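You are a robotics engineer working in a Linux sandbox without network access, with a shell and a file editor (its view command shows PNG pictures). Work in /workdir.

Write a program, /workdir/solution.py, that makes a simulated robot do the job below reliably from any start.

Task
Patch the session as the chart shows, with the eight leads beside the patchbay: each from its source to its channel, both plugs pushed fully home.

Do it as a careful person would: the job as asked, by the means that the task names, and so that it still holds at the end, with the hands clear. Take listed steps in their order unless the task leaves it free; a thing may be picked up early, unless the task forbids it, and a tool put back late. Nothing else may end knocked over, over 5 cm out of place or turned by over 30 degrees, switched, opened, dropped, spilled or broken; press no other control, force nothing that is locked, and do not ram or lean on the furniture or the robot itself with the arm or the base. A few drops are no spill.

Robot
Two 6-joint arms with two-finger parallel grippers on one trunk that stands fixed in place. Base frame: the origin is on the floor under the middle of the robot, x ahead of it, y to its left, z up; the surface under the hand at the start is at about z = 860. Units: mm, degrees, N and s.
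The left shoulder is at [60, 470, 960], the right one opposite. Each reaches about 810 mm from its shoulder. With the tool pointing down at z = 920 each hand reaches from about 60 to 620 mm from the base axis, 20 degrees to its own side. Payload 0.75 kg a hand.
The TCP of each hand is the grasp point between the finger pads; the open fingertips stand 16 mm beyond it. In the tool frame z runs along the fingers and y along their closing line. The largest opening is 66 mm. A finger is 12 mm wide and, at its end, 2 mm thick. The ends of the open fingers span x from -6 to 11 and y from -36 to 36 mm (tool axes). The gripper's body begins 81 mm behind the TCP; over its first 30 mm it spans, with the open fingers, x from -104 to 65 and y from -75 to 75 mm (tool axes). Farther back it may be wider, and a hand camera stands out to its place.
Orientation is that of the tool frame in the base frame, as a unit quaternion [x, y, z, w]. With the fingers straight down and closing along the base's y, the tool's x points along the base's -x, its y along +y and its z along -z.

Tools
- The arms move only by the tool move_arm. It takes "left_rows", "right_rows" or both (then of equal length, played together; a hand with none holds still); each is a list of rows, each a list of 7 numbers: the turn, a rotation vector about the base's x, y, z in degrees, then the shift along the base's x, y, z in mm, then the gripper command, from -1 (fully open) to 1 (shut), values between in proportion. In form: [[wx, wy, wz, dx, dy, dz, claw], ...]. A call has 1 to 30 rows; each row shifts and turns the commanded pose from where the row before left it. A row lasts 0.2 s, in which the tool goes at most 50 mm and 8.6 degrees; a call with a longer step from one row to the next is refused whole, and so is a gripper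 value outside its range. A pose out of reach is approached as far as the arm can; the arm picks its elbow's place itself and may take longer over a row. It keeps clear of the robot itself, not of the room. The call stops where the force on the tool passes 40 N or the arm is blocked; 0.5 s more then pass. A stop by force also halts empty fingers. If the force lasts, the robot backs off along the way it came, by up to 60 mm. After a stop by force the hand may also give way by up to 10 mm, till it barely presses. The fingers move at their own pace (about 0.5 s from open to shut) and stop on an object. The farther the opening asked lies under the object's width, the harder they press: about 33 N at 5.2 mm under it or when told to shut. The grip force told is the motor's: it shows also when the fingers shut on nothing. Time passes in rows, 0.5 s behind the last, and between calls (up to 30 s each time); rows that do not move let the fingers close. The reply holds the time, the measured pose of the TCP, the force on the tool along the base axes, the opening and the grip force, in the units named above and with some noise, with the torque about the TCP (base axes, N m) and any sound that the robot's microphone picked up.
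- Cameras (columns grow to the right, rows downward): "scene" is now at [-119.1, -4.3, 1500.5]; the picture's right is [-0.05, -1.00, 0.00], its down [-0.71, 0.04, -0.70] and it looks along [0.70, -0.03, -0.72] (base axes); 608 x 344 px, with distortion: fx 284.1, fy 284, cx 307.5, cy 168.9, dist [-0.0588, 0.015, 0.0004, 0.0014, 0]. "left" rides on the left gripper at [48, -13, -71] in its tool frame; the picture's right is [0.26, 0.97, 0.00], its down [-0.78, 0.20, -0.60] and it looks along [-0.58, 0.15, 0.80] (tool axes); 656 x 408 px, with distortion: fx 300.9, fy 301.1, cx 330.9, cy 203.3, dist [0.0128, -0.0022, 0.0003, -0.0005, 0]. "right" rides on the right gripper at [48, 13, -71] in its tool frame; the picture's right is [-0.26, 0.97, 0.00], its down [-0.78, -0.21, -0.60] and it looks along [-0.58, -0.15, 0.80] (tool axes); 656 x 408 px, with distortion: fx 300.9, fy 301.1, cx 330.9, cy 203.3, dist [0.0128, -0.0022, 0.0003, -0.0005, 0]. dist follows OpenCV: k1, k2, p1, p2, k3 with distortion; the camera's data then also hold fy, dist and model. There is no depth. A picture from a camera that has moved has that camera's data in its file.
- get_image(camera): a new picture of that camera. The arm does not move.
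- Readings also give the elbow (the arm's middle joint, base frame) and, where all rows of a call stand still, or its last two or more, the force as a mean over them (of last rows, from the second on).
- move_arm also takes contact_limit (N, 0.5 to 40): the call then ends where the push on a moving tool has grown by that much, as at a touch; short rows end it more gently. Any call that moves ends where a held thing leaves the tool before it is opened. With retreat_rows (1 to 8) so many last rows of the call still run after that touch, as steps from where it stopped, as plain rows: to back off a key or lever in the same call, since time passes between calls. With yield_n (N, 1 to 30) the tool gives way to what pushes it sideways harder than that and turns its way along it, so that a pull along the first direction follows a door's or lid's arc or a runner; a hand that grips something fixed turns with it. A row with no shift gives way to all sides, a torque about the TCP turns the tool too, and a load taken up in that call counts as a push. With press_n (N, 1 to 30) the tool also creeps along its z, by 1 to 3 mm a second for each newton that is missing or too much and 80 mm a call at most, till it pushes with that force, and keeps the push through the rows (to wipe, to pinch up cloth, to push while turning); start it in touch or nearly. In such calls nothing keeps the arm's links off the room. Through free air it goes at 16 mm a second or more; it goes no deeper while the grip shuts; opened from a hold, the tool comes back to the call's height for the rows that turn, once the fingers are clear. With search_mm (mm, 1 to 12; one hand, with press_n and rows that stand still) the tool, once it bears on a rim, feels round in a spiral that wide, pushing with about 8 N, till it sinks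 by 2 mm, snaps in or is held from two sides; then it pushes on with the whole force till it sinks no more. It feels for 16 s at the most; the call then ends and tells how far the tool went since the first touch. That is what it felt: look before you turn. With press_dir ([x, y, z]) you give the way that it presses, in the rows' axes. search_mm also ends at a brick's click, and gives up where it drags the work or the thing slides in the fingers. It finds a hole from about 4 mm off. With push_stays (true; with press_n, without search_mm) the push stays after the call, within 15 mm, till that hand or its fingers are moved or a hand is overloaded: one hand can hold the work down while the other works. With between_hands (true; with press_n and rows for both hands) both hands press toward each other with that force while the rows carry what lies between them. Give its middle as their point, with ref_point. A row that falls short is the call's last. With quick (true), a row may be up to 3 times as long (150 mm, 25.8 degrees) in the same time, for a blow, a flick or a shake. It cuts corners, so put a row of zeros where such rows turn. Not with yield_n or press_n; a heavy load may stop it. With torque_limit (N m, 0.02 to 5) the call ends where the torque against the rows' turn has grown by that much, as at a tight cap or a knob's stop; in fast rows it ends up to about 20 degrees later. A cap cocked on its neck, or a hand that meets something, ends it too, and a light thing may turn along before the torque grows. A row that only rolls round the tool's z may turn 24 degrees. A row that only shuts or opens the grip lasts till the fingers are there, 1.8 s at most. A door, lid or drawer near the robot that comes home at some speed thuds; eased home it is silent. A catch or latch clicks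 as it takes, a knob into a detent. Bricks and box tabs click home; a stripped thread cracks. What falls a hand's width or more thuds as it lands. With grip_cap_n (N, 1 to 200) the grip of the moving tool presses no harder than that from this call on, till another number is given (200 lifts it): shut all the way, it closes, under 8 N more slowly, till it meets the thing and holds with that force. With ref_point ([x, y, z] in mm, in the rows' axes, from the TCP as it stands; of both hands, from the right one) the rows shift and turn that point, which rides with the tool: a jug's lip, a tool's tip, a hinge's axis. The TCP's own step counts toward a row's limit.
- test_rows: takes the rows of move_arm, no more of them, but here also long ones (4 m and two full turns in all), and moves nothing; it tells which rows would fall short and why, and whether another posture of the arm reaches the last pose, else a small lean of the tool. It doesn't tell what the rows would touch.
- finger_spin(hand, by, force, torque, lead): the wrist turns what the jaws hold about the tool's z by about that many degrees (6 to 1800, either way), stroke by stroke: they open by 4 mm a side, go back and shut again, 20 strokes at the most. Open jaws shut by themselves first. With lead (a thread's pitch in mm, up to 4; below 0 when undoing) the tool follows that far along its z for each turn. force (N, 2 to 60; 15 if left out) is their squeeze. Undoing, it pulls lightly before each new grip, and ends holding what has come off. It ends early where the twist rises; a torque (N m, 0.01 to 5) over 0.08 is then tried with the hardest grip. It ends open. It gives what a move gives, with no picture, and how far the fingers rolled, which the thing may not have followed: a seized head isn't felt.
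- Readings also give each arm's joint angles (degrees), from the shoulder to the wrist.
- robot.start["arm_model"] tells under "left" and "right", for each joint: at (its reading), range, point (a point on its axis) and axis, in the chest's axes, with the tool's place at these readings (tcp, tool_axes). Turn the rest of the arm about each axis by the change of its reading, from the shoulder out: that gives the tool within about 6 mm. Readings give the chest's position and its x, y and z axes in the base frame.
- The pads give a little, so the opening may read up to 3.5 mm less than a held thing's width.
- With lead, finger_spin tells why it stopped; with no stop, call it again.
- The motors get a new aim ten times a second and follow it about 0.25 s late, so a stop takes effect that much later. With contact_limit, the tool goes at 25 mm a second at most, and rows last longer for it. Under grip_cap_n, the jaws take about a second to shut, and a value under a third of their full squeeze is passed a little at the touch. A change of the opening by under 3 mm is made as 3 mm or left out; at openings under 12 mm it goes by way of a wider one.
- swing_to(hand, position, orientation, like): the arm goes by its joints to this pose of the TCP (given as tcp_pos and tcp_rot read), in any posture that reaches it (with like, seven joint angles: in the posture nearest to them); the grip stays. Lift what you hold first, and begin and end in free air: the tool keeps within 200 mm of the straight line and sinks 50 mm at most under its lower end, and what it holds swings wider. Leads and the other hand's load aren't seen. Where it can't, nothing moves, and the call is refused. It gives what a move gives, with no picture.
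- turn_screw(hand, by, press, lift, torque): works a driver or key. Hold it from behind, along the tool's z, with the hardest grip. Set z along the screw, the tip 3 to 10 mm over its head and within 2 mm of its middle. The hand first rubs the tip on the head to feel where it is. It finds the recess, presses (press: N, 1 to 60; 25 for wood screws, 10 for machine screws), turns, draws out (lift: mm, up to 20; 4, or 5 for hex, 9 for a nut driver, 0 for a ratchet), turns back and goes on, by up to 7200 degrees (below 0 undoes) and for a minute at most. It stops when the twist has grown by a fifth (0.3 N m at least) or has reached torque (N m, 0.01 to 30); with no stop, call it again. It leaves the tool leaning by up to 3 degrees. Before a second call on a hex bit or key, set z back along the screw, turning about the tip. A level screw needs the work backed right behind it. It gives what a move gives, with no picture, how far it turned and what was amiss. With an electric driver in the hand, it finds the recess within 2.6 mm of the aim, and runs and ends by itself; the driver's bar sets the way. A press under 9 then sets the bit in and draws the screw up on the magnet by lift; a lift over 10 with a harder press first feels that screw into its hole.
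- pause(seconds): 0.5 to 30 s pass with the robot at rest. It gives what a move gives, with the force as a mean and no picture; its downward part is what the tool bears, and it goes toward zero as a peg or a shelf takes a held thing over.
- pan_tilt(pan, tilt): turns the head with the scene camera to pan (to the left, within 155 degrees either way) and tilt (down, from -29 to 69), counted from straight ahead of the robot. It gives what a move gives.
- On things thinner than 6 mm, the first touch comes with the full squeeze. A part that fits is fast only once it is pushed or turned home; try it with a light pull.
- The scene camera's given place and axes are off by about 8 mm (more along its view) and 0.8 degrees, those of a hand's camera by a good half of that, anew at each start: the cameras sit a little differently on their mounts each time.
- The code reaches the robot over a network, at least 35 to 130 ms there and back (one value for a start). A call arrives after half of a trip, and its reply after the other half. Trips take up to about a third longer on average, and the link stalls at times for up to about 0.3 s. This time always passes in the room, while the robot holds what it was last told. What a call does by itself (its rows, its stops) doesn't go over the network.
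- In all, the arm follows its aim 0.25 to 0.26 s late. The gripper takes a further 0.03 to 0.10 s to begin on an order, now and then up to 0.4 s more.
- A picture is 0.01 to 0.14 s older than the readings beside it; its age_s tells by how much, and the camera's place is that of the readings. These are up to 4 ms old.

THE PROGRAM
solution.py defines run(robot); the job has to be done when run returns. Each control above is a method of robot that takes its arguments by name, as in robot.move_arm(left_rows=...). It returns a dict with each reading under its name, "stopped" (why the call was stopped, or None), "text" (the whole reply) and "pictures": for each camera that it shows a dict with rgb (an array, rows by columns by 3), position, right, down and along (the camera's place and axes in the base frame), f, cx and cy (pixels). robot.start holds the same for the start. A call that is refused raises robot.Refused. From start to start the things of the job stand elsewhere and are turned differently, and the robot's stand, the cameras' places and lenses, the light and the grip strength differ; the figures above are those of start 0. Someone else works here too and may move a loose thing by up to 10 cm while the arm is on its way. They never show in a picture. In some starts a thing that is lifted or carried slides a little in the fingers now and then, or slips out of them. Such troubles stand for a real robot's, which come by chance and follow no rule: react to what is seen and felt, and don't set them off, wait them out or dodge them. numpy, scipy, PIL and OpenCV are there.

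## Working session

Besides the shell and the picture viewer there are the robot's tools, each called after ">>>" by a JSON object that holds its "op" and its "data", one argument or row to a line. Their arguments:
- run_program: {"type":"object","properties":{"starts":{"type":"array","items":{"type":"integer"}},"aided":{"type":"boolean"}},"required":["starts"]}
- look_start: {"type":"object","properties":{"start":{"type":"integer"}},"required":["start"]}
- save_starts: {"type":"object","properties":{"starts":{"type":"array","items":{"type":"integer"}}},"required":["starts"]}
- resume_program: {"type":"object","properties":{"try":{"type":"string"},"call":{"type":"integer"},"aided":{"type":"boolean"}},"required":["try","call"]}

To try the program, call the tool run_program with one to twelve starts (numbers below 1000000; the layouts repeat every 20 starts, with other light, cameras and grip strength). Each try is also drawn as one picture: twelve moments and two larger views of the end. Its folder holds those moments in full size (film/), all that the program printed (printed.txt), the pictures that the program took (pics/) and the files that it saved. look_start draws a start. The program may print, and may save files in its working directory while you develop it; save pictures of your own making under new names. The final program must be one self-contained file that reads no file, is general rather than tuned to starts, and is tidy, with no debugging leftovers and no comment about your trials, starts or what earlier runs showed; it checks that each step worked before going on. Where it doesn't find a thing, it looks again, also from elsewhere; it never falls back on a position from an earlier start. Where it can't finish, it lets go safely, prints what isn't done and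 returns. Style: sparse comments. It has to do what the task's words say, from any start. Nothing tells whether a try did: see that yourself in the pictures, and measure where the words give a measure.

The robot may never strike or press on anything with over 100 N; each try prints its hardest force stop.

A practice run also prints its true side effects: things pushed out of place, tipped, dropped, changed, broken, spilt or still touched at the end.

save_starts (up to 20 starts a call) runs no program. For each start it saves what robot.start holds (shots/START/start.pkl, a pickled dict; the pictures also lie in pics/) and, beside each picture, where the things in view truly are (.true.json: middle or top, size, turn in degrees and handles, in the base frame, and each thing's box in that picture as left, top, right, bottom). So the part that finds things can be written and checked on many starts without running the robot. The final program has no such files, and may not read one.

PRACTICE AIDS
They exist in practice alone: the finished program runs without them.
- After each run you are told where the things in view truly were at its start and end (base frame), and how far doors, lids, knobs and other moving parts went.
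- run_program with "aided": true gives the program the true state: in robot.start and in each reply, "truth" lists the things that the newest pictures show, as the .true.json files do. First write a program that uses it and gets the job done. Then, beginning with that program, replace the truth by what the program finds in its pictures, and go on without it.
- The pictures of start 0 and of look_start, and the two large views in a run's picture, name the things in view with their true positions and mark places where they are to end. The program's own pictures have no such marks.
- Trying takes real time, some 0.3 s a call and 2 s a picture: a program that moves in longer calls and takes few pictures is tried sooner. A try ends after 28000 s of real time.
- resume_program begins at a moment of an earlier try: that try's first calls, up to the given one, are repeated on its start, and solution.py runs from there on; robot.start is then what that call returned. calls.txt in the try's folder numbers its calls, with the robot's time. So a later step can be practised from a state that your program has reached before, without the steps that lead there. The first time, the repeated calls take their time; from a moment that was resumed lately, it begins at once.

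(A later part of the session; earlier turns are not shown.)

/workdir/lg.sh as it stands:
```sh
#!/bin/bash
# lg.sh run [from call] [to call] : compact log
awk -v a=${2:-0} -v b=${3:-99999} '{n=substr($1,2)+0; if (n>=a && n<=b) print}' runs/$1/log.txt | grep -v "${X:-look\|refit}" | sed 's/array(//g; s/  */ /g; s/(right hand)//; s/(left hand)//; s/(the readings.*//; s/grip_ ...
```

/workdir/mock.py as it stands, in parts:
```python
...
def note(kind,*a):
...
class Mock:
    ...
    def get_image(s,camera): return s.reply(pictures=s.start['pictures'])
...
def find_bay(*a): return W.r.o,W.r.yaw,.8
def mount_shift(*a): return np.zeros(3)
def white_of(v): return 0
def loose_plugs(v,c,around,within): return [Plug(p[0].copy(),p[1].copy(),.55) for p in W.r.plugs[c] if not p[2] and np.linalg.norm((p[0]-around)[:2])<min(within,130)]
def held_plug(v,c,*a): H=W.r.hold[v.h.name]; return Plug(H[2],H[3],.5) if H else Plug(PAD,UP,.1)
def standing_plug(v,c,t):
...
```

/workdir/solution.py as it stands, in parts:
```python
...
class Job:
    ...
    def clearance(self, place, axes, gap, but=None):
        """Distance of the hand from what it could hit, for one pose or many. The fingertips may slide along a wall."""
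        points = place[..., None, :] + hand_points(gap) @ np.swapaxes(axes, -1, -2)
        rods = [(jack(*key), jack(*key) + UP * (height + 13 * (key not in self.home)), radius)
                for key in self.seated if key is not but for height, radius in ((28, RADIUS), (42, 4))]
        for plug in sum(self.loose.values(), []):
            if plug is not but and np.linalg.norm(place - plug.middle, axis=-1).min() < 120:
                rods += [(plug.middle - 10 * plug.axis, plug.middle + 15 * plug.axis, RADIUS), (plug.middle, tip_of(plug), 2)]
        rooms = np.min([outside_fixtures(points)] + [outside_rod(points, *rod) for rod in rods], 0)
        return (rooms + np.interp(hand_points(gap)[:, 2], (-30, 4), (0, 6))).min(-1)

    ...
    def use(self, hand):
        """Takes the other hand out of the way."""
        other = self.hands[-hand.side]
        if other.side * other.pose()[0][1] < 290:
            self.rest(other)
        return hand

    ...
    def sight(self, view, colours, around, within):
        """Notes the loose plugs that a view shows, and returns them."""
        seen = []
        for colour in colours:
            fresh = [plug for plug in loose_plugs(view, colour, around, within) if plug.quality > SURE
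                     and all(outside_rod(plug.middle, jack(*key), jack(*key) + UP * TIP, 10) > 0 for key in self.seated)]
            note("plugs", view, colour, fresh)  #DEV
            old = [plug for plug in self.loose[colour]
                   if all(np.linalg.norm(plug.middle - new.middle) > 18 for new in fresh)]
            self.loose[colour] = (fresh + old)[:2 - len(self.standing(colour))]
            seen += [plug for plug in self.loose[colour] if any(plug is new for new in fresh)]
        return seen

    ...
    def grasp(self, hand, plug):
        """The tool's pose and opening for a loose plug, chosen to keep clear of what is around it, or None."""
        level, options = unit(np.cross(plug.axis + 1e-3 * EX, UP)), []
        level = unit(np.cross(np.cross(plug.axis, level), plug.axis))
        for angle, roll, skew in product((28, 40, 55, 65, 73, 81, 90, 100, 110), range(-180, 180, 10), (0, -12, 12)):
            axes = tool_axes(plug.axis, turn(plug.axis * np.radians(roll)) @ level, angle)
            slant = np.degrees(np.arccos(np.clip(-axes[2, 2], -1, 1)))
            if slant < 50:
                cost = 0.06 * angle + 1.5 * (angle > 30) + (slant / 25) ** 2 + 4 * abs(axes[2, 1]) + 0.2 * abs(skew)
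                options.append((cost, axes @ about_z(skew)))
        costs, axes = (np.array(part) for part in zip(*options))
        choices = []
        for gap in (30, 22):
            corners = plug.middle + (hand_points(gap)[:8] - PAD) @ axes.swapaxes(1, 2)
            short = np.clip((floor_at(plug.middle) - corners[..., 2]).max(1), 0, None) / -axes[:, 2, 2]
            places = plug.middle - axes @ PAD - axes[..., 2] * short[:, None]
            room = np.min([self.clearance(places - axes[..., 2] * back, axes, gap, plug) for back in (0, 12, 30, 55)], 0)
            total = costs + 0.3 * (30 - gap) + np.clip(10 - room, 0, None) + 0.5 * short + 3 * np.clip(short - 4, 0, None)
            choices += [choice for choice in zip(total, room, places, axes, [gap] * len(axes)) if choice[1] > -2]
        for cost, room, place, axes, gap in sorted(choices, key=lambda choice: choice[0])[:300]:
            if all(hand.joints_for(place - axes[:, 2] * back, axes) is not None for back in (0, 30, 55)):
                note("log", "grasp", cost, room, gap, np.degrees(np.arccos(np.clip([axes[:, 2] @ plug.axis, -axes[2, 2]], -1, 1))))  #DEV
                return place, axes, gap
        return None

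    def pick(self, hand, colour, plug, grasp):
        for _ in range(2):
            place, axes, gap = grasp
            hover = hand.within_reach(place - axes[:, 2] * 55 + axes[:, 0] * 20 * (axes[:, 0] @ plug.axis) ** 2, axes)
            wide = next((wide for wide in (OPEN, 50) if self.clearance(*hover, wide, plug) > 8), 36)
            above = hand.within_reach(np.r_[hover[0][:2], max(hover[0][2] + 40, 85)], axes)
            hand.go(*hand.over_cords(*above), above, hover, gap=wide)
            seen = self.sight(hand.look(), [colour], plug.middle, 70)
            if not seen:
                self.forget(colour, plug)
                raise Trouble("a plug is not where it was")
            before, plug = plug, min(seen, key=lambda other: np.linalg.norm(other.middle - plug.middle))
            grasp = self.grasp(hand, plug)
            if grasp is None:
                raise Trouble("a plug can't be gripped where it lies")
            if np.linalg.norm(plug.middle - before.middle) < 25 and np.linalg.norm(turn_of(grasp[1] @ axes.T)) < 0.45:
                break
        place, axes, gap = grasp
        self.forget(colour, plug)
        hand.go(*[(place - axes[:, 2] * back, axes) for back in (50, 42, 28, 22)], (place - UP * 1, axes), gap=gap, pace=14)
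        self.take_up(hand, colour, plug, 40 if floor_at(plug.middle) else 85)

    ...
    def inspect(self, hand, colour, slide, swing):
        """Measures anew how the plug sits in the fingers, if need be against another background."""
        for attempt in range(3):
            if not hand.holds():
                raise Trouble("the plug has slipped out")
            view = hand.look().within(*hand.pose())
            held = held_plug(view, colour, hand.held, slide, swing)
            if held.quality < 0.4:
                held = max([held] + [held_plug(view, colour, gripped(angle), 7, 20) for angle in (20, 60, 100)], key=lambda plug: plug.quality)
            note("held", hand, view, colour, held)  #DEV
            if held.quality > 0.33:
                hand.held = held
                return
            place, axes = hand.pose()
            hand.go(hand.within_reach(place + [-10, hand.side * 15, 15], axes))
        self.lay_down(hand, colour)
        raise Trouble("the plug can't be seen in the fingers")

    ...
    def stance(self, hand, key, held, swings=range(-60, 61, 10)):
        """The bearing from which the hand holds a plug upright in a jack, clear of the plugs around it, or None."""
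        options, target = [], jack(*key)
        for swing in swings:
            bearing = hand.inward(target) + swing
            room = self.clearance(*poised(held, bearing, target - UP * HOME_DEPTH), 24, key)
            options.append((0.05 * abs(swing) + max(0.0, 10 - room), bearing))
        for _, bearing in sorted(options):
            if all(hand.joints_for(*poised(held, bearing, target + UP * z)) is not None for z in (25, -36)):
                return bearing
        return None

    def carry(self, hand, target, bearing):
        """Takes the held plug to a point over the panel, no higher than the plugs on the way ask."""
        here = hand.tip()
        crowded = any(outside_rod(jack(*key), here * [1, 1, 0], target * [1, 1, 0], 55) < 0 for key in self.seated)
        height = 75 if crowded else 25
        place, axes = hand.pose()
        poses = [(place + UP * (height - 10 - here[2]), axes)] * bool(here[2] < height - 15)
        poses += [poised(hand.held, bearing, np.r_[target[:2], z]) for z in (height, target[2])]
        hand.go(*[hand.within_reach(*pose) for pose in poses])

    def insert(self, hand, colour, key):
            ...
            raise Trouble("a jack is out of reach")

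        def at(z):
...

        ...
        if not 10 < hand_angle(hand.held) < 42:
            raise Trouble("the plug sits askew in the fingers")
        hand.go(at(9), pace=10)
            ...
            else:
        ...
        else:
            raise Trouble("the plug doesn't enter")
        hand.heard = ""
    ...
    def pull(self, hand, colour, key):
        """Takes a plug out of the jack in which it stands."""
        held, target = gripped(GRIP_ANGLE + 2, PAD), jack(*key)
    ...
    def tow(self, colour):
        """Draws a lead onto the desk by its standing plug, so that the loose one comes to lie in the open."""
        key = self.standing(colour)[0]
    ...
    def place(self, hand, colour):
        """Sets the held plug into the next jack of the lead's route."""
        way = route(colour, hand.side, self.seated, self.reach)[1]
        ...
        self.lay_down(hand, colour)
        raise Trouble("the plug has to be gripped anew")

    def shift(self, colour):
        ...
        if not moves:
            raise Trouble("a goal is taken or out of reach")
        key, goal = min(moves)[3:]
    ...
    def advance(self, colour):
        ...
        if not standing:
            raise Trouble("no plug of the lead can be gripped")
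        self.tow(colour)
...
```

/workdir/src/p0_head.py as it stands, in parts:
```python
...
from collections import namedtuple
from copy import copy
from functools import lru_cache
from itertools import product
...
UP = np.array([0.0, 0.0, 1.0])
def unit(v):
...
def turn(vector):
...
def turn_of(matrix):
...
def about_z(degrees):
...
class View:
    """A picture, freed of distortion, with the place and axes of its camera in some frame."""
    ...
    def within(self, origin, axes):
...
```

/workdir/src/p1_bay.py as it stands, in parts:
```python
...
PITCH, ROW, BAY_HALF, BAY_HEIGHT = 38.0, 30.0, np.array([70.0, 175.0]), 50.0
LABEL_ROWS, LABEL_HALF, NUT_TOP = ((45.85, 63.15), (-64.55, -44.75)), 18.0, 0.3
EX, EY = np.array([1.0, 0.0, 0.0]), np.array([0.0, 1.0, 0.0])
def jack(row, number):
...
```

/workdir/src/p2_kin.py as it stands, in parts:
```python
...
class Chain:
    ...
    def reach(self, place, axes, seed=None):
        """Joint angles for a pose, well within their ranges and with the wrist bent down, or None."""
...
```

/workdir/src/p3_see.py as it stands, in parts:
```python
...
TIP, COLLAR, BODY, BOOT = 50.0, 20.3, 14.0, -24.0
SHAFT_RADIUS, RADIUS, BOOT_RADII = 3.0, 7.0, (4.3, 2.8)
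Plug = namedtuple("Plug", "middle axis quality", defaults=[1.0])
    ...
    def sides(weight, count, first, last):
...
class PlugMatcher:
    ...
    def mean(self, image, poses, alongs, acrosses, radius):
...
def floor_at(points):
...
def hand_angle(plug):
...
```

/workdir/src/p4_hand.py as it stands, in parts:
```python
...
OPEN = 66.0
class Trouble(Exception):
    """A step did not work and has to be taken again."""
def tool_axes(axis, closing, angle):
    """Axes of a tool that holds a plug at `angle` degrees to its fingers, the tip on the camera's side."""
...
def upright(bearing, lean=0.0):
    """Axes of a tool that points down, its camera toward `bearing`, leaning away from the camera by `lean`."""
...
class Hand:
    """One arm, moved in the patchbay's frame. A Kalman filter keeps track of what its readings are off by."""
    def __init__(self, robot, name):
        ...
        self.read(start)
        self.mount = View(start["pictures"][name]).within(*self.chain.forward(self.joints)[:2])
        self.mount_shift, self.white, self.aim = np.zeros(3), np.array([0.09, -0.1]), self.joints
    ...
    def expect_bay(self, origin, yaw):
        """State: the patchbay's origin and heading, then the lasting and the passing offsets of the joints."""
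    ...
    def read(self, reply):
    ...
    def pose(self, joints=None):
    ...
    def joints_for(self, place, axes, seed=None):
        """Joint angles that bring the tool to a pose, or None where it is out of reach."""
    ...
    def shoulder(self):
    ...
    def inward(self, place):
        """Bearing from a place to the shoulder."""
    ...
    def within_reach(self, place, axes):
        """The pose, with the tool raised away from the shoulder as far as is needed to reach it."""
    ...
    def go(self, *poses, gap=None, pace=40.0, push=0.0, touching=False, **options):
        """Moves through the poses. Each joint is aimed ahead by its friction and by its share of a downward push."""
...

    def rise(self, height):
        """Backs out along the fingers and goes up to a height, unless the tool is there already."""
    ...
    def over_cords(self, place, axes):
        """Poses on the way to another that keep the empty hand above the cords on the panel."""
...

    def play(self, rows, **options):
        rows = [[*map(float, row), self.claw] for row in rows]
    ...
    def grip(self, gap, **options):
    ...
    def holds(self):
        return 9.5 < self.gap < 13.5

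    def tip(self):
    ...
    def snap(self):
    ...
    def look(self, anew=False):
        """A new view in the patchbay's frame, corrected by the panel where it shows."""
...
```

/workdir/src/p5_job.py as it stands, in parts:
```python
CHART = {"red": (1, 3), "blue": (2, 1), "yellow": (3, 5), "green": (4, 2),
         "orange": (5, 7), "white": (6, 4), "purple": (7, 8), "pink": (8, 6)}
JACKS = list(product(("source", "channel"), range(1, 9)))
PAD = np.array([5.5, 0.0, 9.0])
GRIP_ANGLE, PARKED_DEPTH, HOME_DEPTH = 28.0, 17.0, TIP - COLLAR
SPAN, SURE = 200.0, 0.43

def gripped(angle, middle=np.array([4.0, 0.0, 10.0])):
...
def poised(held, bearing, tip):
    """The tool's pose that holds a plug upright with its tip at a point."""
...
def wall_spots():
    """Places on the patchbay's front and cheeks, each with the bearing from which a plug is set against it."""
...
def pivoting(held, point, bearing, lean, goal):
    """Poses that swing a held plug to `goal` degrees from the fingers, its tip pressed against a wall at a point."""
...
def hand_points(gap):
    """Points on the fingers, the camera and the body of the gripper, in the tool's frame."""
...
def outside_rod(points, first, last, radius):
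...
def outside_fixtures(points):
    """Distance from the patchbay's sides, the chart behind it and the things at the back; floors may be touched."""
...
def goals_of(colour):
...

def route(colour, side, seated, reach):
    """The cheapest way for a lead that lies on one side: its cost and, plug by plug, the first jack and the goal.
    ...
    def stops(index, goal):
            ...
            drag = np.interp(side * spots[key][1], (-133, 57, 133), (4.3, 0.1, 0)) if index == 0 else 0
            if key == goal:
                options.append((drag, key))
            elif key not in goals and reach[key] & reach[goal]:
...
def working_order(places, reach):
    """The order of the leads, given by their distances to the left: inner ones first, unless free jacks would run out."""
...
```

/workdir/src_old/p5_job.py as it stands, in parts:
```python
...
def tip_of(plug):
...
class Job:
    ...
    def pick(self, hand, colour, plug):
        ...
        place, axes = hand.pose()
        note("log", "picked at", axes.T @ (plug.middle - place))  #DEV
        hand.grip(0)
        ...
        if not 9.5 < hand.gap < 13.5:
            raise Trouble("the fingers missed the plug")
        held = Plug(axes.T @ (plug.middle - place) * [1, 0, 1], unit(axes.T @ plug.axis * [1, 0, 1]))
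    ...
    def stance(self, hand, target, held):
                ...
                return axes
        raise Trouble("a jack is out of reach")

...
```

View /workdir/runs/014_start7/film.png

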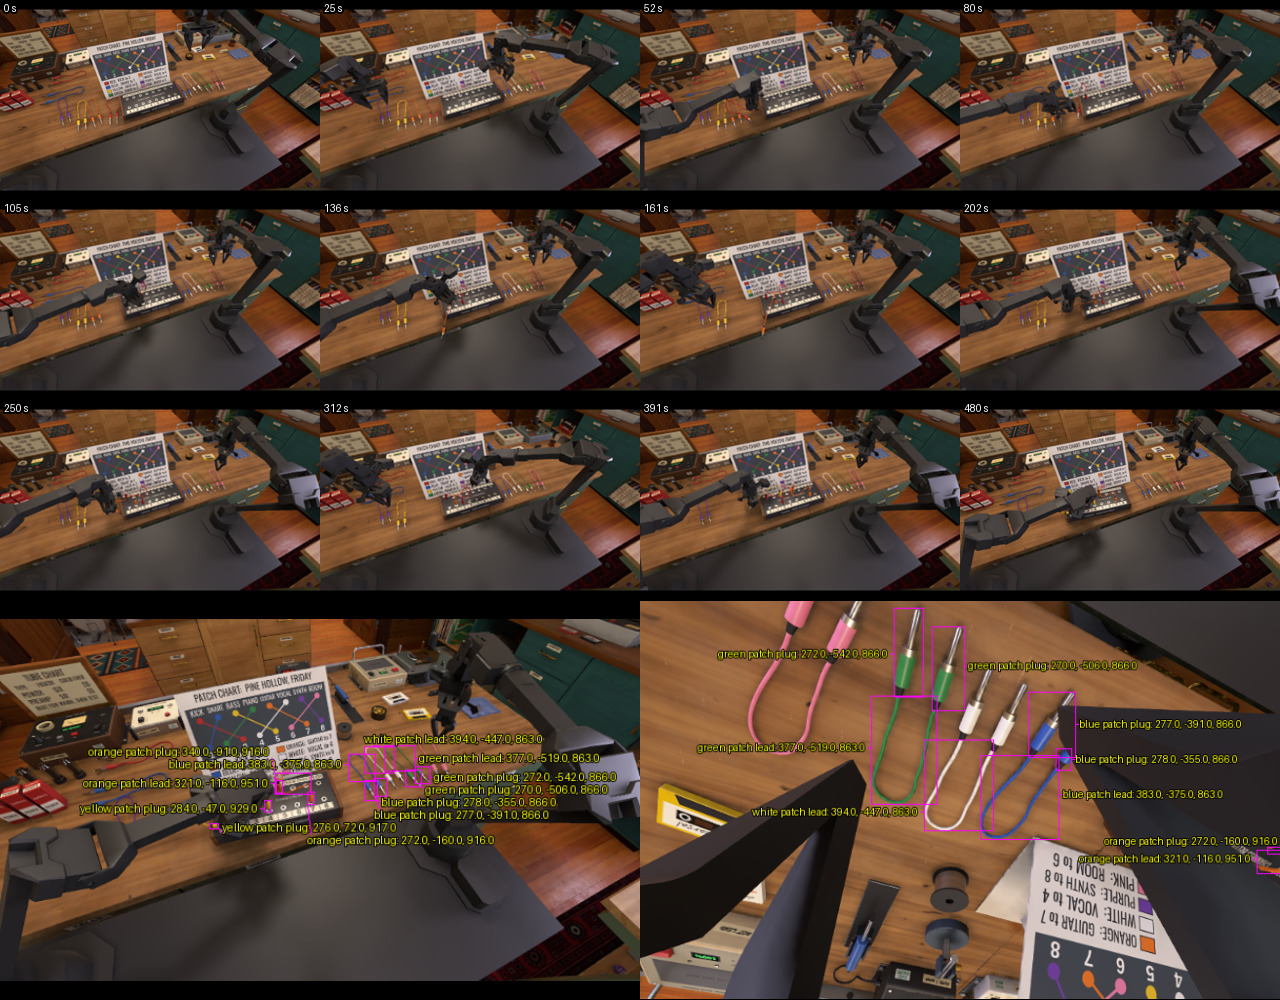

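```bash
cd /workdir && W=200 X="look\|refit" ./lg.sh 014_start7 30 52; cat runs/014_start7/printed.txt | tail -20
```

```text
[30 52] mv l 19 [306.4 78.1 918.7] F [ 2.8 -1.7 3.2] gap 11.9 33.0 
[31 55] mv l 9 {cap: 10} [312.1 53.6 931.4] F [ 6.9 -12.1 0.8] gap 12.5 8.5 
[32 56] mv l 5 {cap: 200} [310.3 64.3 975.1] F [-0.3 0.5 -5.4] gap 11.8 33.0 
[33 56] held [ 2.1 0.5 17.4] angle 35.57 side 0.6 q 0.6 tip [ 1.2 183.1 5.1] [([-51, 242, -41], 82), ([-4, 204, 37], 33)]
[34 62] mv l 23 [334.8 -7.4 999.3] F [ 5.8 -9.8 1.7] gap 11.8 33.4 
[35 62] held [ 1.5 0.6 18.7] angle 39.11 side -0.42 q 0.51 tip [ 24.5 138.2 20.6] [([-22, 196, -41], 82), ([22, 131, 59], 3)]
[36 64] mv l 2 [337.8 -3.4 989.6] F [ 8.4 -11.3 -0.5] gap 11.8 32.9 
[37 64] T (S, 1) tip [ 1.3 1.4 11.5] lean [-0.2 -0.2] ([341.0, -15.0, 959.0], 5)
[38 65] mv l 1 [336. -3.3 982.8] F [ 1.4 -2.2 4. ] gap 11.8 33.0 
[39 65] T (S, 1) tip [-0.7 0.4 4.6] lean [-0.2 -0.8] ([339.0, -16.0, 952.0], 6)
[40 66] mv l 2 [336.7 -4.7 969.3] F [2.4 0.1 4. ] gap 11.8 32.9 
[41 66] T (S, 1) tip [-0.3 -0.1 -8.8] lean [-0.2 -0.1] ([340.0, -16.0, 939.0], 4)
[42 68] mv l 2 [338.1 -5.4 959.9] F [ 0.5 -4.3 11. ] gap 11.8 32.7 
[43 68] T (S, 1) tip [ 1.1 -1.2 -17.9] lean [-0.2 -0.1] ([340.0, -17.0, 930.0], 2)
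[44 69] mv l 2 [338.8 -5.7 951.4] F [ 5. -10.7 17.8] gap 11.8 33.0 
[45 69] T (S, 1) tip [ 1.4 -1.6 -29. ] lean [-0.4 -0.1] ([341.0, -18.0, 920.0], 1)
[46 70] mv l 2 [338.8 -5.6 944.7] F [ 5.9 -11.2 26.2] gap 11.6 32.9 snap 
[47 70] T (S, 1) tip [ 1.5 -1.8 -33.3] lean [-0.3 -0.3] ([341.0, -18.0, 916.0], 1)
[48 72] mv l 2 [338.7 -5.4 945.1] F [ 6.5 -13. -3.5] gap 11.6 32.9 
[49 73] mv l 1 [338.7 -4.7 944.9] F [ 7.2 -10.8 -2.9] gap 23.6 0.1 
[50 74] mv l 2 [321.6 21.8 985. ] F [ 6.4 -9.3 -1.4] gap 23.6 0.1 
[51 74] standing red (S, 1) [ 0.2 -0.5 -1.2] [-1.1 -0.3] q 0.43 ([341.0, -18.0, 916.0], 1)
[51 74] == point red {(S, 1): red} {(S, 1)}
[52 77] mv l 10 [ 298.1 78.8 1021. ] F [-9.7 13.2 -5.3] gap 65.8 0.1 
cent call last):
  File "solution.py", line 1286, in dev_run
    try: f(dev_job(robot,resume))
         ~^^^^^^^^^^^^^^^^^^^^^^^
  File "solution.py", line 1293, in exp
    for colour in job.order[:3]: job.patch(colour)
                                 ~~~~~~~~~^^^^^^^^
  File "solution.py", line 1196, in patch
    note("log", "TROUBLE", trouble)  #DEV
    ~~~~^^^^^^^^^^^^^^^^^^^^^^^^^^^
  File "solution.py", line 1234, in note
    if Dev.troubles>=Dev.most: raise RuntimeError('enough troubles')
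                               ^^^^^^^^^^^^^^^^^^^^^^^^^^^^^^^^^^^^^
RuntimeError: enough troubles
```

```bash
cd /workdir && cp -r src src_014 && python3 - <<'EOF'
import re
p='src/p4_hand.py'; s=open(p).read()
s=s.replace('''    def rise(self, height):''','''    def settle(self, place, axes):
        """A last short move, repeated where the joints' friction leaves the tool beside the pose."""
        for _ in range(3):
            self.go((place, axes), pace=14)
            if np.linalg.norm((self.pose()[0] - place)[:2]) < 2.5:
                return

    def rise(self, height):''')
s=s.replace("return 9.5 < self.gap < 13.5","return 9.5 < self.gap < 15.5")
open(p,'w').write(s)
p='src/p5_job.py'; s=open(p).read()
s=s.replace('''PAD = np.array([5.5, 0.0, 9.0])
''','''# Where a plug's middle lies in the tool's frame when the fingers hold its body, or bear on it from behind.
PAD, BEYOND = np.array([5.5, 0.0, 9.0]), np.array([17.0, 0.0, 29.5])
''')
s=s.replace("def route(colour, side, seated, reach):","def route(colour, side, seated, reach, barred=()):")
s=s.replace('''            if key == goal:
                options.append((drag, key))''','''            if index == len(standing) and key in barred:
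                continue
            if key == goal:
                options.append((drag, key))''')
open(p,'w').write(s)
EOF
cat > src/p6_job.py <<'EOF'


class Job:
    def __init__(self, robot):
        self.robot = robot
        self.hands = {1: Hand(robot, "left"), -1: Hand(robot, "right")}
        self.loose = {colour: [] for colour in CHART}
        self.seated, self.proud, self.reach, self.sides = {}, {}, {}, {}
        self.bay, self.setbacks = None, 0

    def standing(self, colour):
        return [key for key in self.seated if self.seated[key] == colour]

    def done(self, colour):
        return all(self.seated.get(key) == colour and not self.proud[key] for key in goals_of(colour))

    def disturb(self, colour, but=None, more=()):
        """From here on, the places of the lead's loose plugs are mere guesses."""
        places = [*more, *(plug.middle for plug in self.loose[colour] if plug is not but)]
        self.loose[colour] = [Plug(np.r_[place[:2], floor_at(place) + RADIUS], -EX, 0.0) for place in places]

    def clearance(self, place, axes, gap, but=None):
        """Distance of the hand from what it could hit, for one pose or many. The fingertips may slide along a wall."""
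        points = place[..., None, :] + hand_points(gap) @ np.swapaxes(axes, -1, -2)
        rods = [(jack(*key), jack(*key) + UP * (height + self.proud[key]), radius)
                for key in self.seated if key is not but for height, radius in ((28, RADIUS), (42, 4))]
        for plug in sum(self.loose.values(), []):
            if plug is not but and np.linalg.norm(place - plug.middle, axis=-1).min() < 120:
                rods += [(plug.middle - 10 * plug.axis, plug.middle + 15 * plug.axis, RADIUS), (plug.middle, tip_of(plug), 2)]
        rooms = np.min([outside_fixtures(points)] + [outside_rod(points, *rod) for rod in rods], 0)
        return (rooms + np.interp(hand_points(gap)[:, 2], (-30, 4), (0, 6))).min(-1)

    def nearest_hand(self, spot):
        return min(self.hands.values(), key=lambda hand: np.linalg.norm(hand.shoulder() - spot) - hand.side * spot[1])

    def use(self, hand):
        """Takes the other hand out of the way."""
        other = self.hands[-hand.side]
        if other.side * other.pose()[0][1] < 290:
            self.rest(other)
        return hand

    def rest(self, hand):
        hand.rise(150)
        hand.go(hand.within_reach(np.array([-50, hand.side * 350, 170]), upright(hand.side * 140)), pace=48)

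    def spot_bay(self):
        found = find_bay(View(self.robot.get_image(camera="scene")["pictures"]["scene"]), 910)
        note("log", "bay", *found)  #DEV
        return found

    def bay_has_moved(self):
        origin, yaw, quality = self.spot_bay()
        return quality > 0.5 and (np.linalg.norm(origin - self.bay[0]) > 9 or abs(yaw - self.bay[1]) > 3)

    def set_out(self):
        """Finds the patchbay, sets each hand's readings right by it, and looks for the leads."""
        for hand in self.hands.values():
            hand.rise(150)
            hand.go((hand.shoulder() + about_z(-15 * hand.side) @ [210, 0, 150], upright(180)), gap=OPEN)
        for pan in (25, -25, 0, 0):
            self.bay = self.spot_bay()
            if self.bay[2] > 0.45:
                break
            self.robot.pan_tilt(pan=pan, tilt=48)
        else:
            raise Trouble("the patchbay is not to be seen")
        self.loose = {colour: [] for colour in CHART}
        for hand in self.hands.values():
            hand.expect_bay(*self.bay[:2])
            self.calibrate(hand)
            for distance in (275, 430):
                self.survey(hand, np.array([10, hand.side * distance, -43]), CHART)
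        self.reach = {key: {side for side, hand in self.hands.items() if self.stance(hand, key, gripped(GRIP_ANGLE - 2), (0,)) is not None}
                      for key in JACKS}
        for colour, plugs in sorted(self.loose.items(), key=lambda item: not item[1]):
            emptier = -1 if sum(np.sign(list(self.sides.values()))) > 0 else 1
            self.sides[colour] = np.mean([plug.middle[1] for plug in plugs]) if plugs else self.sides.get(colour, 400 * emptier)

    def calibrate(self, hand):
        views = [hand.snap()]
        for bearing in (180, 150, 210):
            hand.go(hand.within_reach(np.array([-30, hand.side * 300, 140]), upright(bearing, -15)))
            views.append(hand.snap())
            shift = mount_shift([view.at(hand.mount.place, hand.mount.axes) for view in views], hand.gap)
            note("log", "mount", shift)  #DEV
            if shift is not None:
                hand.mount_shift = shift
                break
        for distance, height, bearing in ((160, 135, 80), (130, 170, 100), (190, 150, 60)):
            hand.go(hand.within_reach(np.array([-20, hand.side * distance, height]), upright(hand.side * bearing, -10)))
            view = hand.look(anew=True)
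            if hand.marks:
                hand.white = hand.white + white_of(view)
                return
        raise Trouble("a hand's camera doesn't find the patchbay")

    def survey(self, hand, spot, colours, bearing=180):
        options = []
        for swing, lean in product(range(-120, 121, 30), (-15, 5)):
            axes = upright(bearing + swing, lean)
            place = spot - axes @ [-24, 0, 150]
            options.append((abs(swing) / 30 + (lean > 0) + max(25 - self.clearance(place, axes, OPEN), 0), place, axes))
        for _, place, axes in sorted(options, key=lambda option: option[0]):
            if hand.joints_for(place, axes) is not None:
                hand.go(*hand.over_cords(place, axes), (place, axes), gap=OPEN, pace=48)
                return self.sight(hand.look(), colours, spot, 170)
        return []

    def sight(self, view, colours, around, within):
        """Notes the loose plugs that a view shows, and returns them."""
        def is_standing(plug, colour):
            ray = unit(plug.middle - view.place)
            return any(outside_rod(plug.middle, jack(*key), jack(*key) + UP * TIP, 10) < 0 or self.seated[key] == colour
                       and np.linalg.norm(np.cross(self.expected(key).middle - view.place, ray)) < 13 for key in self.seated)

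        seen = []
        for colour in colours:
            fresh = [plug for plug in loose_plugs(view, colour, around, within) if plug.quality > SURE and not is_standing(plug, colour)]
            note("plugs", view, colour, fresh)  #DEV
            old = [plug for plug in self.loose[colour]
                   if all(np.linalg.norm(plug.middle - new.middle) > 18 for new in fresh)]
            self.loose[colour] = (fresh + old)[:2 - len(self.standing(colour))]
            seen += [plug for plug in self.loose[colour] if any(plug is new for new in fresh)]
        return seen

    def find(self, colour):
        """The loose plugs of a lead, the outer one first. Where the lead has been handled, they are looked for anew."""
        known, standing = self.loose[colour], self.standing(colour)
        if sum(plug.quality > SURE for plug in known) < 2:
            guess = max((plug.middle for plug in known), key=lambda middle: abs(middle[1]), default=np.array([0, self.sides[colour], -43]))
            for key in standing:
                away = (guess - jack(*key)) * [1, 1, 0]
                guess = guess - unit(away + 1e-6) * max(np.linalg.norm(away) - 210, 0)
            spots = [np.array([x, y, RADIUS + floor_at([x, y])]) for x in (-50, 60) for y in range(-480, 481, 120) if x < 0 or abs(y) > 200]
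            spots = [spot for spot in spots if all(np.linalg.norm(spot - jack(*key)) < 280 for key in standing)]
            spots = [guess] + sorted(spots, key=lambda spot: np.linalg.norm(spot - guess))
            for spot in spots[:3] if standing else spots:
                hand = self.use(self.nearest_hand(spot))
                if self.survey(hand, spot, [colour], hand.side * 120):
                    break
            self.loose[colour] = [plug for plug in self.loose[colour] if plug.quality > SURE]
        return sorted(self.loose[colour], key=lambda plug: -abs(plug.middle[1]))

    def grasp(self, hand, plug):
        """The tool's pose and opening for a loose plug, chosen to keep clear of what is around it, or None."""
        level, options = unit(np.cross(plug.axis + 1e-3 * EX, UP)), []
        level = unit(np.cross(np.cross(plug.axis, level), plug.axis))
        for angle, roll, skew in product((28, 40, 55, 65, 73, 81, 90, 100, 108), range(-180, 180, 10), (0, -12, 12)):
            axes = tool_axes(plug.axis, turn(plug.axis * np.radians(roll)) @ level, angle)
            slant = np.degrees(np.arccos(np.clip(-axes[2, 2], -1, 1)))
            if slant < 50:
                cost = 0.06 * angle + 1.5 * (angle > 30) + (slant / 25) ** 2 + 4 * abs(axes[2, 1]) + 0.2 * abs(skew)
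                options.append((cost, axes @ about_z(skew)))
        if not options:
            return None
        costs, axes = (np.array(part) for part in zip(*options))
        choices = []
        for gap in (30, 22):
            corners = plug.middle + (hand_points(gap)[:8] - PAD) @ axes.swapaxes(1, 2)
            short = np.clip((floor_at(plug.middle) - corners[..., 2]).max(1), 0, None) / -axes[:, 2, 2]
            places = plug.middle - axes @ PAD - axes[..., 2] * short[:, None]
            room = np.min([self.clearance(places - axes[..., 2] * back, axes, gap, plug) for back in (0, 12, 30, 55)], 0)
            total = costs + 0.3 * (30 - gap) + np.clip(10 - room, 0, None) + 0.5 * short + 3 * np.clip(short - 4, 0, None)
            choices += [choice for choice in zip(total, room, places, axes, [gap] * len(axes)) if choice[1] > -2]
        for cost, room, place, axes, gap in sorted(choices, key=lambda choice: choice[0])[:300]:
            if all(hand.joints_for(place - axes[:, 2] * back, axes) is not None for back in (0, 30, 55)):
                note("log", "grasp", cost, room, gap, np.degrees(np.arccos(np.clip([axes[:, 2] @ plug.axis, -axes[2, 2]], -1, 1))))  #DEV
                return place, axes, gap
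        return None

    def pick(self, hand, colour, plug, grasp):
        for _ in range(2):
            place, axes, gap = grasp
            hover = hand.within_reach(place - axes[:, 2] * 55 + axes[:, 0] * 20 * (axes[:, 0] @ plug.axis) ** 2, axes)
            wide = next((wide for wide in (OPEN, 50) if self.clearance(*hover, wide, plug) > 8), 36)
            above = hand.within_reach(np.r_[hover[0][:2], max(hover[0][2] + 40, 85)], axes)
            hand.go(*hand.over_cords(*above), above, hover, gap=wide)
            seen = self.sight(hand.look(), [colour], plug.middle, 70)
            if not seen:
                self.disturb(colour)
                raise Trouble("a plug is not where it was")
            before, plug = plug, min(seen, key=lambda other: np.linalg.norm(other.middle - plug.middle))
            grasp = self.grasp(hand, plug)
            if grasp is None:
                raise Trouble("a plug can't be gripped where it lies")
            if np.linalg.norm(plug.middle - before.middle) < 25 and np.linalg.norm(turn_of(grasp[1] @ axes.T)) < 0.45:
                break
        place, axes, gap = grasp
        self.disturb(colour, but=plug)
        hand.go(*[(place - axes[:, 2] * back, axes) for back in (50, 42, 28, 22, 14)], gap=gap, pace=14)
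        hand.settle(place - UP, axes)
        hand.grip(0)
        self.take_up(hand, plug, 40 if floor_at(plug.middle) else 85)
        self.inspect(hand, colour, 4, 8)

    def take_up(self, hand, plug, height):
        place, axes = hand.pose()
        note("log", "picked at", axes.T @ (plug.middle - place))  #DEV
        if not hand.holds():
            raise Trouble("the fingers missed the plug")
        way = -plug.axis if plug.axis[2] < -0.95 else unit(UP - axes[:, 2])
        hand.go(*[hand.within_reach(place + way * rise, axes) for rise in (20, max(40, height - place[2]))], touching=True, pace=25)
        hand.held = Plug(axes.T @ (plug.middle - place) * [1, 0, 1], unit(axes.T @ plug.axis * [1, 0, 1]))

    def inspect(self, hand, colour, slide, swing):
        """Measures anew how the plug sits in the fingers, if need be with the hand turned aside."""
        for aside in (25, -50, 25):
            if not hand.holds():
                raise Trouble("the plug has slipped out")
            view = hand.look().within(*hand.pose())
            held = held_plug(view, colour, hand.held, slide, swing)
            sure = held.quality > (0.2 if np.linalg.norm(tip_of(held) - tip_of(hand.held)) < 1.5 * slide else 0.33)
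            if held.quality < 0.4:
                other = max((held_plug(view, colour, gripped(angle), 7, 20) for angle in (20, 60, 100)), key=lambda plug: plug.quality)
                if other.quality > max(held.quality + 0.04, 0.33):
                    held, sure = other, True
            note("held", hand, view, colour, held)  #DEV
            if sure:
                hand.held = held
                return
            place, axes = hand.pose()
            hand.go(hand.within_reach(place + UP * 12, about_z(aside) @ axes))
        self.lay_down(hand, colour)
        raise Trouble("the plug can't be seen in the fingers")

    def lay_down(self, hand, colour):
        """Puts the held plug on the desk beside the patchbay, or before it where the cord is too short for that."""
        spot, axes = np.array([-10, hand.side * 235]), upright(hand.side * 120, -10)
        for key in self.standing(colour):
            if np.linalg.norm(spot - jack(*key)[:2]) > SPAN + 20:
                spot, axes = np.array([-100, jack(*key)[1] + hand.side * 100]), upright(hand.side * 90)
        place = np.r_[spot, 7 - BAY_HEIGHT + max(-(axes @ tip_of(hand.held))[2], 15)]
        hand.rise(110)
        hand.go(hand.within_reach(np.r_[spot, 110], axes), hand.within_reach(place, axes))
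        hand.grip(24, grip_cap_n=200)
        hand.held = None
        self.disturb(colour, more=[place])
        hand.rise(70)

    def straighten(self, hand, colour, key, goal):
        """Swings the plug toward the line of the fingers, by its tip against a side of the patchbay. Tells whether it could."""
        held, anchors, options = hand.held, [jack(*key) + UP * 50 for key in self.standing(colour)], []
        leans = {max(hand_angle(held) + dip - 90, 0): dip for dip in (0, 10, 20, 30)}
        for (x, y, bearing), z, lean in product(wall_spots(), (-32, -22), leans):
            poses = pivoting(held, np.array([x, y, z]), bearing, lean, goal)
            place, axes = poses[0]
            room = self.clearance(*map(np.array, zip(*poses)), 12).min()
            boot = place + axes @ (held.middle + held.axis * (BOOT - 12))
            stretch = max((np.linalg.norm(boot - anchor) for anchor in anchors), default=0)
            cost = ((30 - leans[lean]) / 12) ** 2 + 0.6 * max(7 - room, 0) + 0.08 * (z + 32) + 0.5 * (bearing % 90 > 0)
            cost += np.linalg.norm(place - hand.pose()[0]) / 100 + np.linalg.norm(place - jack(*key)) / 200
            cost += max(stretch - 220, 0) / 8 if anchors else 2 * (abs(bearing) < 45)
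            if room > -1 and stretch < 250:
                options.append((cost, room, leans[lean], poses, about_z(bearing) @ -EX))
        for cost, room, dip, poses, out in sorted(options, key=lambda option: option[0]):
            (place, axes), (last, last_axes) = poses[0], poses[-1]
            before = [(place + out * 22 + UP * 60, axes), (place + out * 20 + UP * 10, axes), (place + out * 18, axes)]
            after = [(last, last_axes), (last, last_axes), (last + out * 12 + UP * 5, last_axes), (last + out * 14 + UP * 45, last_axes)]
            if all(hand.joints_for(*pose) is not None for pose in before[:1] + poses[::3] + after[-1:]):
                break
        else:
            return False
        note("log", "pivot", cost, room, dip, place + axes @ tip_of(held), goal)  #DEV
        hand.go(*hand.over_panel(*before[0]), *before)
        hand.go(*poses, pace=10, grip_cap_n=10)
        hand.held = gripped(goal + 7, held.middle)
        hand.go(*after, touching=True, pace=25, grip_cap_n=200)
        self.inspect(hand, colour, 4, 12)
        return True

    def stance(self, hand, key, held, swings=range(-60, 61, 10)):
        """The bearing from which the hand holds a plug upright in a jack, clear of the plugs around it, or None."""
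        options, target, liked = [], jack(*key), (0, 30, -30)[self.setbacks % 3]
        for swing in swings:
            bearing = hand.inward(target) + swing
            room = self.clearance(*poised(held, bearing, target - UP * HOME_DEPTH), 24, key)
            options.append((0.05 * abs(swing - liked) + max(0.0, 10 - room), bearing))
        for _, bearing in sorted(options):
            if all(hand.joints_for(*poised(held, bearing, target + UP * z)) is not None for z in (25, -36)):
                return bearing
        return None

    def carry(self, hand, target, bearing):
        """Takes the held plug to a point over the panel, no higher than the plugs on the way ask."""
        here = hand.tip()
        crowded = any(outside_rod(jack(*key), here * [1, 1, 0], target * [1, 1, 0] + 1e-3, 55) < 0 for key in self.seated)
        height = 75 if crowded and np.linalg.norm((here - target)[:2]) > 15 else 25
        place, axes = hand.pose()
        poses = [(place + UP * (height - 10 - here[2]), axes)] * bool(here[2] < height - 15)
        poses += [poised(hand.held, bearing, np.r_[target[:2], z]) for z in (height, target[2])]
        hand.go(*[hand.within_reach(*pose) for pose in poses])

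    def insert(self, hand, colour, key, bearing):
        """Stands the held plug in a jack, short of the catch."""
        target = jack(*key)

        def at(z):
            return poised(hand.held, bearing, target + UP * z)

        self.carry(hand, target + UP * 24, bearing)
        self.inspect(hand, colour, 3, 6)
        if not ANGLES[0] < hand_angle(hand.held) < ANGLES[1] + 5:
            raise Trouble("the plug sits askew in the fingers")
        hand.go(at(9), pace=10)
        for _ in range(9):
            held = held_plug(hand.look().within(*hand.pose()), colour, hand.held, 2, 4)
            note("log", "   refit", tip_of(held) - tip_of(hand.held), held.quality, hand.marks)  #DEV
            if held.quality > 0.33 and np.linalg.norm(tip_of(held) - tip_of(hand.held)) > 1.8:
                hand.held = held
            off = hand.tip() - target
            note("tip", hand, colour, key)  #DEV
            if off[2] < -4 and np.linalg.norm(off[:2]) < 4:
                break
            if off[2] > 6 or np.linalg.norm(off[:2]) > 1.6:
                hand.go(at(3.5), pace=10, touching=off[2] < 1)
            else:
                hand.go(at(-9), pace=7)
        else:
            raise Trouble("the plug doesn't enter")
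        hand.go(at(-PARKED_DEPTH), pace=5, push=7, touching=True)
        note("tip", hand, colour, key)  #DEV
        self.seated[key], self.proud[key] = colour, max(HOME_DEPTH + hand.tip()[2], 5)
        self.let_go(hand, key)

    def let_go(self, hand, key):
        hand.held = None
        place, axes = hand.pose()
        hand.go((place, axes), touching=True)
        hand.grip(24)
        place, axes = hand.pose()
        hand.go((place - axes[:, 2] * 20, axes), hand.within_reach(place - axes[:, 2] * 50, axes), pace=30)
        return self.gauge(hand.look(), key)

    def expected(self, key):
        return Plug(jack(*key) + UP * (COLLAR + self.proud[key]), -UP, 0.0)

    def gauge(self, view, key):
        """The plug in a jack as a view shows it, or else as it was left. Notes how far it stands proud."""
        plug = standing_plug(view, self.seated[key], jack(*key))
        note("standing", view, self.seated[key], key, plug)  #DEV
        if plug.quality < 0.3:
            return self.expected(key)
        height = plug.middle[2] - NUT_TOP - COLLAR
        self.proud[key] = height if height > (0.8 if self.proud[key] else 2.2) else 0
        return plug

    def hover(self, hand, key):
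        """Brings the open fingers over a standing plug. Returns the plug and the hand's bearing."""
        held = gripped(GRIP_ANGLE, PAD)
        bearing = self.stance(hand, key, held)
        if bearing is None:
            self.reach[key] = self.reach[key] - {hand.side} or {-hand.side}
            raise Trouble("a jack is out of reach")
        place, axes = poised(held, bearing, jack(*key) - UP * PARKED_DEPTH)
        near = hand.within_reach(place - axes[:, 2] * 50, axes)
        if np.linalg.norm(hand.pose()[0] - near[0]) > 25:
            above = hand.within_reach(np.r_[near[0][:2], 140], axes)
            hand.go(*hand.over_cords(*above), above, near, gap=28, pace=48)
        return self.gauge(hand.look(), key), bearing

    def close_on(self, hand, plug, bearing, middle):
        axes = upright(bearing, GRIP_ANGLE)
        place = plug.middle - axes @ middle
        hand.go((place - axes[:, 2] * 22, axes), (place - axes[:, 2] * 12, axes), gap=28, pace=14)
        hand.settle(place, axes)
        hand.grip(0)

    def pull(self, hand, key):
        """Takes a plug out of the jack in which it stands."""
        plug, bearing = self.hover(hand, key)
        self.close_on(hand, plug, bearing, PAD)
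        if hand.gap < 6 and not plug.quality:
            self.disturb(self.seated.pop(key), more=[plug.middle])
        self.take_up(hand, plug, 0)
        del self.seated[key]

    def press(self, colour):
        """Pushes a standing plug home: the fingers shut on its boot and bear on its body, harder each time."""
        key, hand = min(((key, self.hands[side]) for key in goals_of(colour) if self.proud[key] for side in self.reach[key]),
                        key=lambda pair: np.linalg.norm(pair[1].pose()[0] - jack(*pair[0])))
        plug, bearing = self.hover(self.use(hand), key)
        if not self.proud[key]:
            return
        self.close_on(hand, plug, bearing, BEYOND)
        place, axes = hand.pose()
        note("log", "closed at", axes.T @ (plug.middle - place))  #DEV
        note("held as", hand, gripped(GRIP_ANGLE, BEYOND))  #DEV
        home, push, hand.heard = jack(*key) + UP * COLLAR - axes @ BEYOND, 14, ""
        for force in (25, 30, 33, 36, 37, 37):
            depth = max(hand.pose()[0][2] - 12 - home[2], -3)
            try:
                hand.go((home + UP * (depth + 4), axes), (home + UP * depth, axes), pace=10, push=push, touching=True)
                push += np.clip(force - np.linalg.norm(hand.force), 0, 8)
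            except Trouble:
                push -= 3
            hand.look()
            note("tip", hand, colour, key)  #DEV
            if "snap" in hand.heard or hand.pose()[0][2] < home[2] - 8:
                break
        felt = hand.pose()[0][2] - home[2]
        self.proud[key] = 0 if "snap" in hand.heard or -6 < felt < -1 else max(felt, 3)
        self.let_go(hand, key)
        if self.proud[key] and felt < -6:
            self.pull(hand, key)
        if not self.proud[key]:
            return
        raise Trouble("the plug doesn't go home")

    def tow(self, colour):
        """Draws a lead onto the desk by its standing plug, so that the loose one comes to lie in the open."""
        key = self.standing(colour)[0]
        hand = self.use(min((self.hands[side] for side in self.reach[key]), key=lambda hand: -hand.side * self.sides[colour]))
        self.pull(hand, key)
        way = [np.r_[jack(*key)[:2], 190], (-20, hand.side * 300, 190), (-20, hand.side * 420, 90), (-10, hand.side * 400, 10)]
        poses = [hand.within_reach(*poised(hand.held, hand.inward(np.array(tip)), np.array(tip))) for tip in way]
        hand.go(*poses, pace=25, grip_cap_n=14)
        hand.grip(0, grip_cap_n=200)
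        self.sides[colour], self.loose[colour] = hand.side * 300, []
        self.inspect(hand, colour, 4, 10)

    def place(self, hand, colour):
        """Sets the held plug into the next jack of the lead's route."""
        goal, barred = GRIP_ANGLE - 8, set()
        while way := route(colour, hand.side, self.seated, self.reach, barred)[1]:
            note("log", "route", way)  #DEV
            key, angle = way[len(self.standing(colour))][0], hand_angle(hand.held)
            if ANGLES[0] < angle < ANGLES[1]:
                bearing = self.stance(hand, key, hand.held)
                if bearing is not None:
                    return self.insert(hand, colour, key, bearing)
                barred.add(key)
            elif ANGLES[1] <= angle < 118 and goal > 5 and self.straighten(hand, colour, key, goal):
                goal -= 6
            else:
                break
        self.lay_down(hand, colour)
        raise Trouble("the plug has to be gripped anew")

    def shift(self, colour):
        """Takes a plug that stands in a spare jack on to its goal."""
        standing, goals = self.standing(colour), goals_of(colour)
        moves = [(sum(np.linalg.norm(jack(*goal) - jack(*other)) > SPAN for other in standing if other != key),
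                  len(self.reach[key] & self.reach[goal]), np.linalg.norm(jack(*key) - jack(*goal)), key, goal)
                 for key in standing for goal in goals
                 if key not in goals and goal not in self.seated and self.reach[key] & self.reach[goal]]
        if not moves:
            raise Trouble("a goal is taken or out of reach")
        key, goal = min(moves)[3:]
        hand = self.use(min((self.hands[side] for side in self.reach[key] & self.reach[goal]),
                            key=lambda hand: np.linalg.norm(hand.shoulder() - jack(*goal))))
        self.pull(hand, key)
        bearing = self.stance(hand, goal, hand.held)
        if bearing is None:
            self.reach[goal] = self.reach[goal] - {hand.side} or {-hand.side}
            raise Trouble("a jack is out of reach")
        self.insert(hand, colour, goal, bearing)

    def advance(self, colour):
        """Moves one plug of the lead a stage on. None is pushed home before both stand in their goals."""
        standing = self.standing(colour)
        for hand in self.hands.values():
            if hand.held:
                return self.place(hand, colour)
        if len(standing) == 2:
            return self.press(colour) if set(standing) == set(goals_of(colour)) else self.shift(colour)
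        for plug in self.find(colour):
            hand = self.nearest_hand(plug.middle)
            if route(colour, hand.side, self.seated, self.reach)[1] is None:
                return self.shift(colour)
            grasp = self.grasp(hand, plug)
            if grasp:
                return self.pick(self.use(hand), colour, plug, grasp)
        if not standing:
            raise Trouble("no plug of the lead can be gripped")
        self.tow(colour)

    def recover(self, colour):
        """Gets the hands clear after a step that failed, and finds the patchbay anew if it has moved."""
        for hand in self.hands.values():
            with suppress(Trouble):
                if hand.held and not hand.holds():
                    hand.held = None
                    self.disturb(colour, more=[hand.pose()[0]])
                if hand.gap < 20:
                    hand.grip(0 if hand.held else 26, grip_cap_n=200)
                hand.rise(90)
        with suppress(Trouble):
            if self.bay_has_moved():
                self.empty_hands(colour)
                self.set_out()

    def empty_hands(self, colour):
        for hand in self.hands.values():
            if hand.held:
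                with suppress(Trouble):
                    self.lay_down(hand, colour)
            if hand.gap < 20:
                hand.held = None
                hand.grip(26, grip_cap_n=200)

    def patch(self, colour):
        self.setbacks = 0
        for _ in range(24):
            if self.done(colour) or self.setbacks > 9:
                break
            try:
                self.advance(colour)
            except Trouble as trouble:
                note("log", "TROUBLE", trouble)  #DEV
                self.setbacks += 1
                self.recover(colour)
            note("point", colour, self.proud and {key[0][0] + str(key[1]): self.seated[key][:2] + str(round(self.proud[key])) for key in self.seated})  #DEV
        self.empty_hands(colour)

    def review(self):
        """Looks the patchbay over. Plugs that aren't seen to be home are put down for another push."""
        unsure = {key for key in self.seated if not self.proud[key]}
        for distance, bearing, side in product((95, 25), (170, 110), self.hands):
            spot = np.array([0, side * distance, 20])
            if any(abs(jack(*key)[1] - spot[1]) < 80 for key in unsure):
                hand, axes = self.use(self.hands[side]), upright(side * bearing, -5)
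                hand.rise(150)
                hand.go(hand.within_reach(spot - axes @ [-24, 0, 125], axes), gap=OPEN, pace=48)
                view = hand.look()
                unsure -= {key for key in unsure if abs(jack(*key)[1] - spot[1]) < 80 and self.gauge(view, key).quality}
        note("log", "unsure", unsure)  #DEV
        self.proud.update(dict.fromkeys(unsure, 1.0))

    def work(self):
        self.set_out()
        order = working_order(self.sides, self.reach)
        note("log", "order", order, {side: "".join(key[0][0] + str(key[1]) for key in JACKS if side in self.reach[key]) for side in (1, -1)})  #DEV
        note("point", "start")  #DEV
        self.patch_all(order)

    def patch_all(self, order):
        for lap in range(3):
            for colour in order:
                if not self.done(colour):
                    if self.bay_has_moved():
                        self.set_out()
                    self.patch(colour)
            if lap == 0:
                with suppress(Trouble):
                    self.review()


def run(robot):
    job = Job(robot)
    try:
        job.work()
    except Trouble as trouble:
        print("Stopped:", trouble)
    for hand in job.hands.values():
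        with suppress(Trouble):
            job.rest(hand)
    left = [colour for colour in CHART if not job.done(colour)]
    print("Not patched: " + ", ".join(left) if left else "All eight leads are patched.")
EOF
python3 - <<'EOF'
p='/workdir/src/p0_head.py'; s=open(p).read()
s=s.replace("from copy import copy\n","from contextlib import suppress\nfrom copy import copy\n"); open(p,'w').write(s)
p='/workdir/src/p5_job.py'; s=open(p).read()
s=s.replace("SPAN, SURE = 200.0, 0.43","SPAN, SURE, ANGLES = 200.0, 0.43, (6.0, 38.0)"); open(p,'w').write(s)
p='/workdir/src/p4_hand.py'; s=open(p).read()
s=s.replace('''    def play(self, rows''','''    def over_panel(self, place, axes):
        """Poses on the way to another that keep a held plug above those in the panel, if the way leads across it."""
        here, here_axes = self.pose()
        if not floor_at(np.linspace(here, place, 12)).max() == 0:
            return []
        return [self.within_reach(np.r_[end[:2], 115], turned) for end, turned in ((here, here_axes), (place, axes))]

    def play(self, rows''')
open(p,'w').write(s)
EOF
```

```text
(no output)
```

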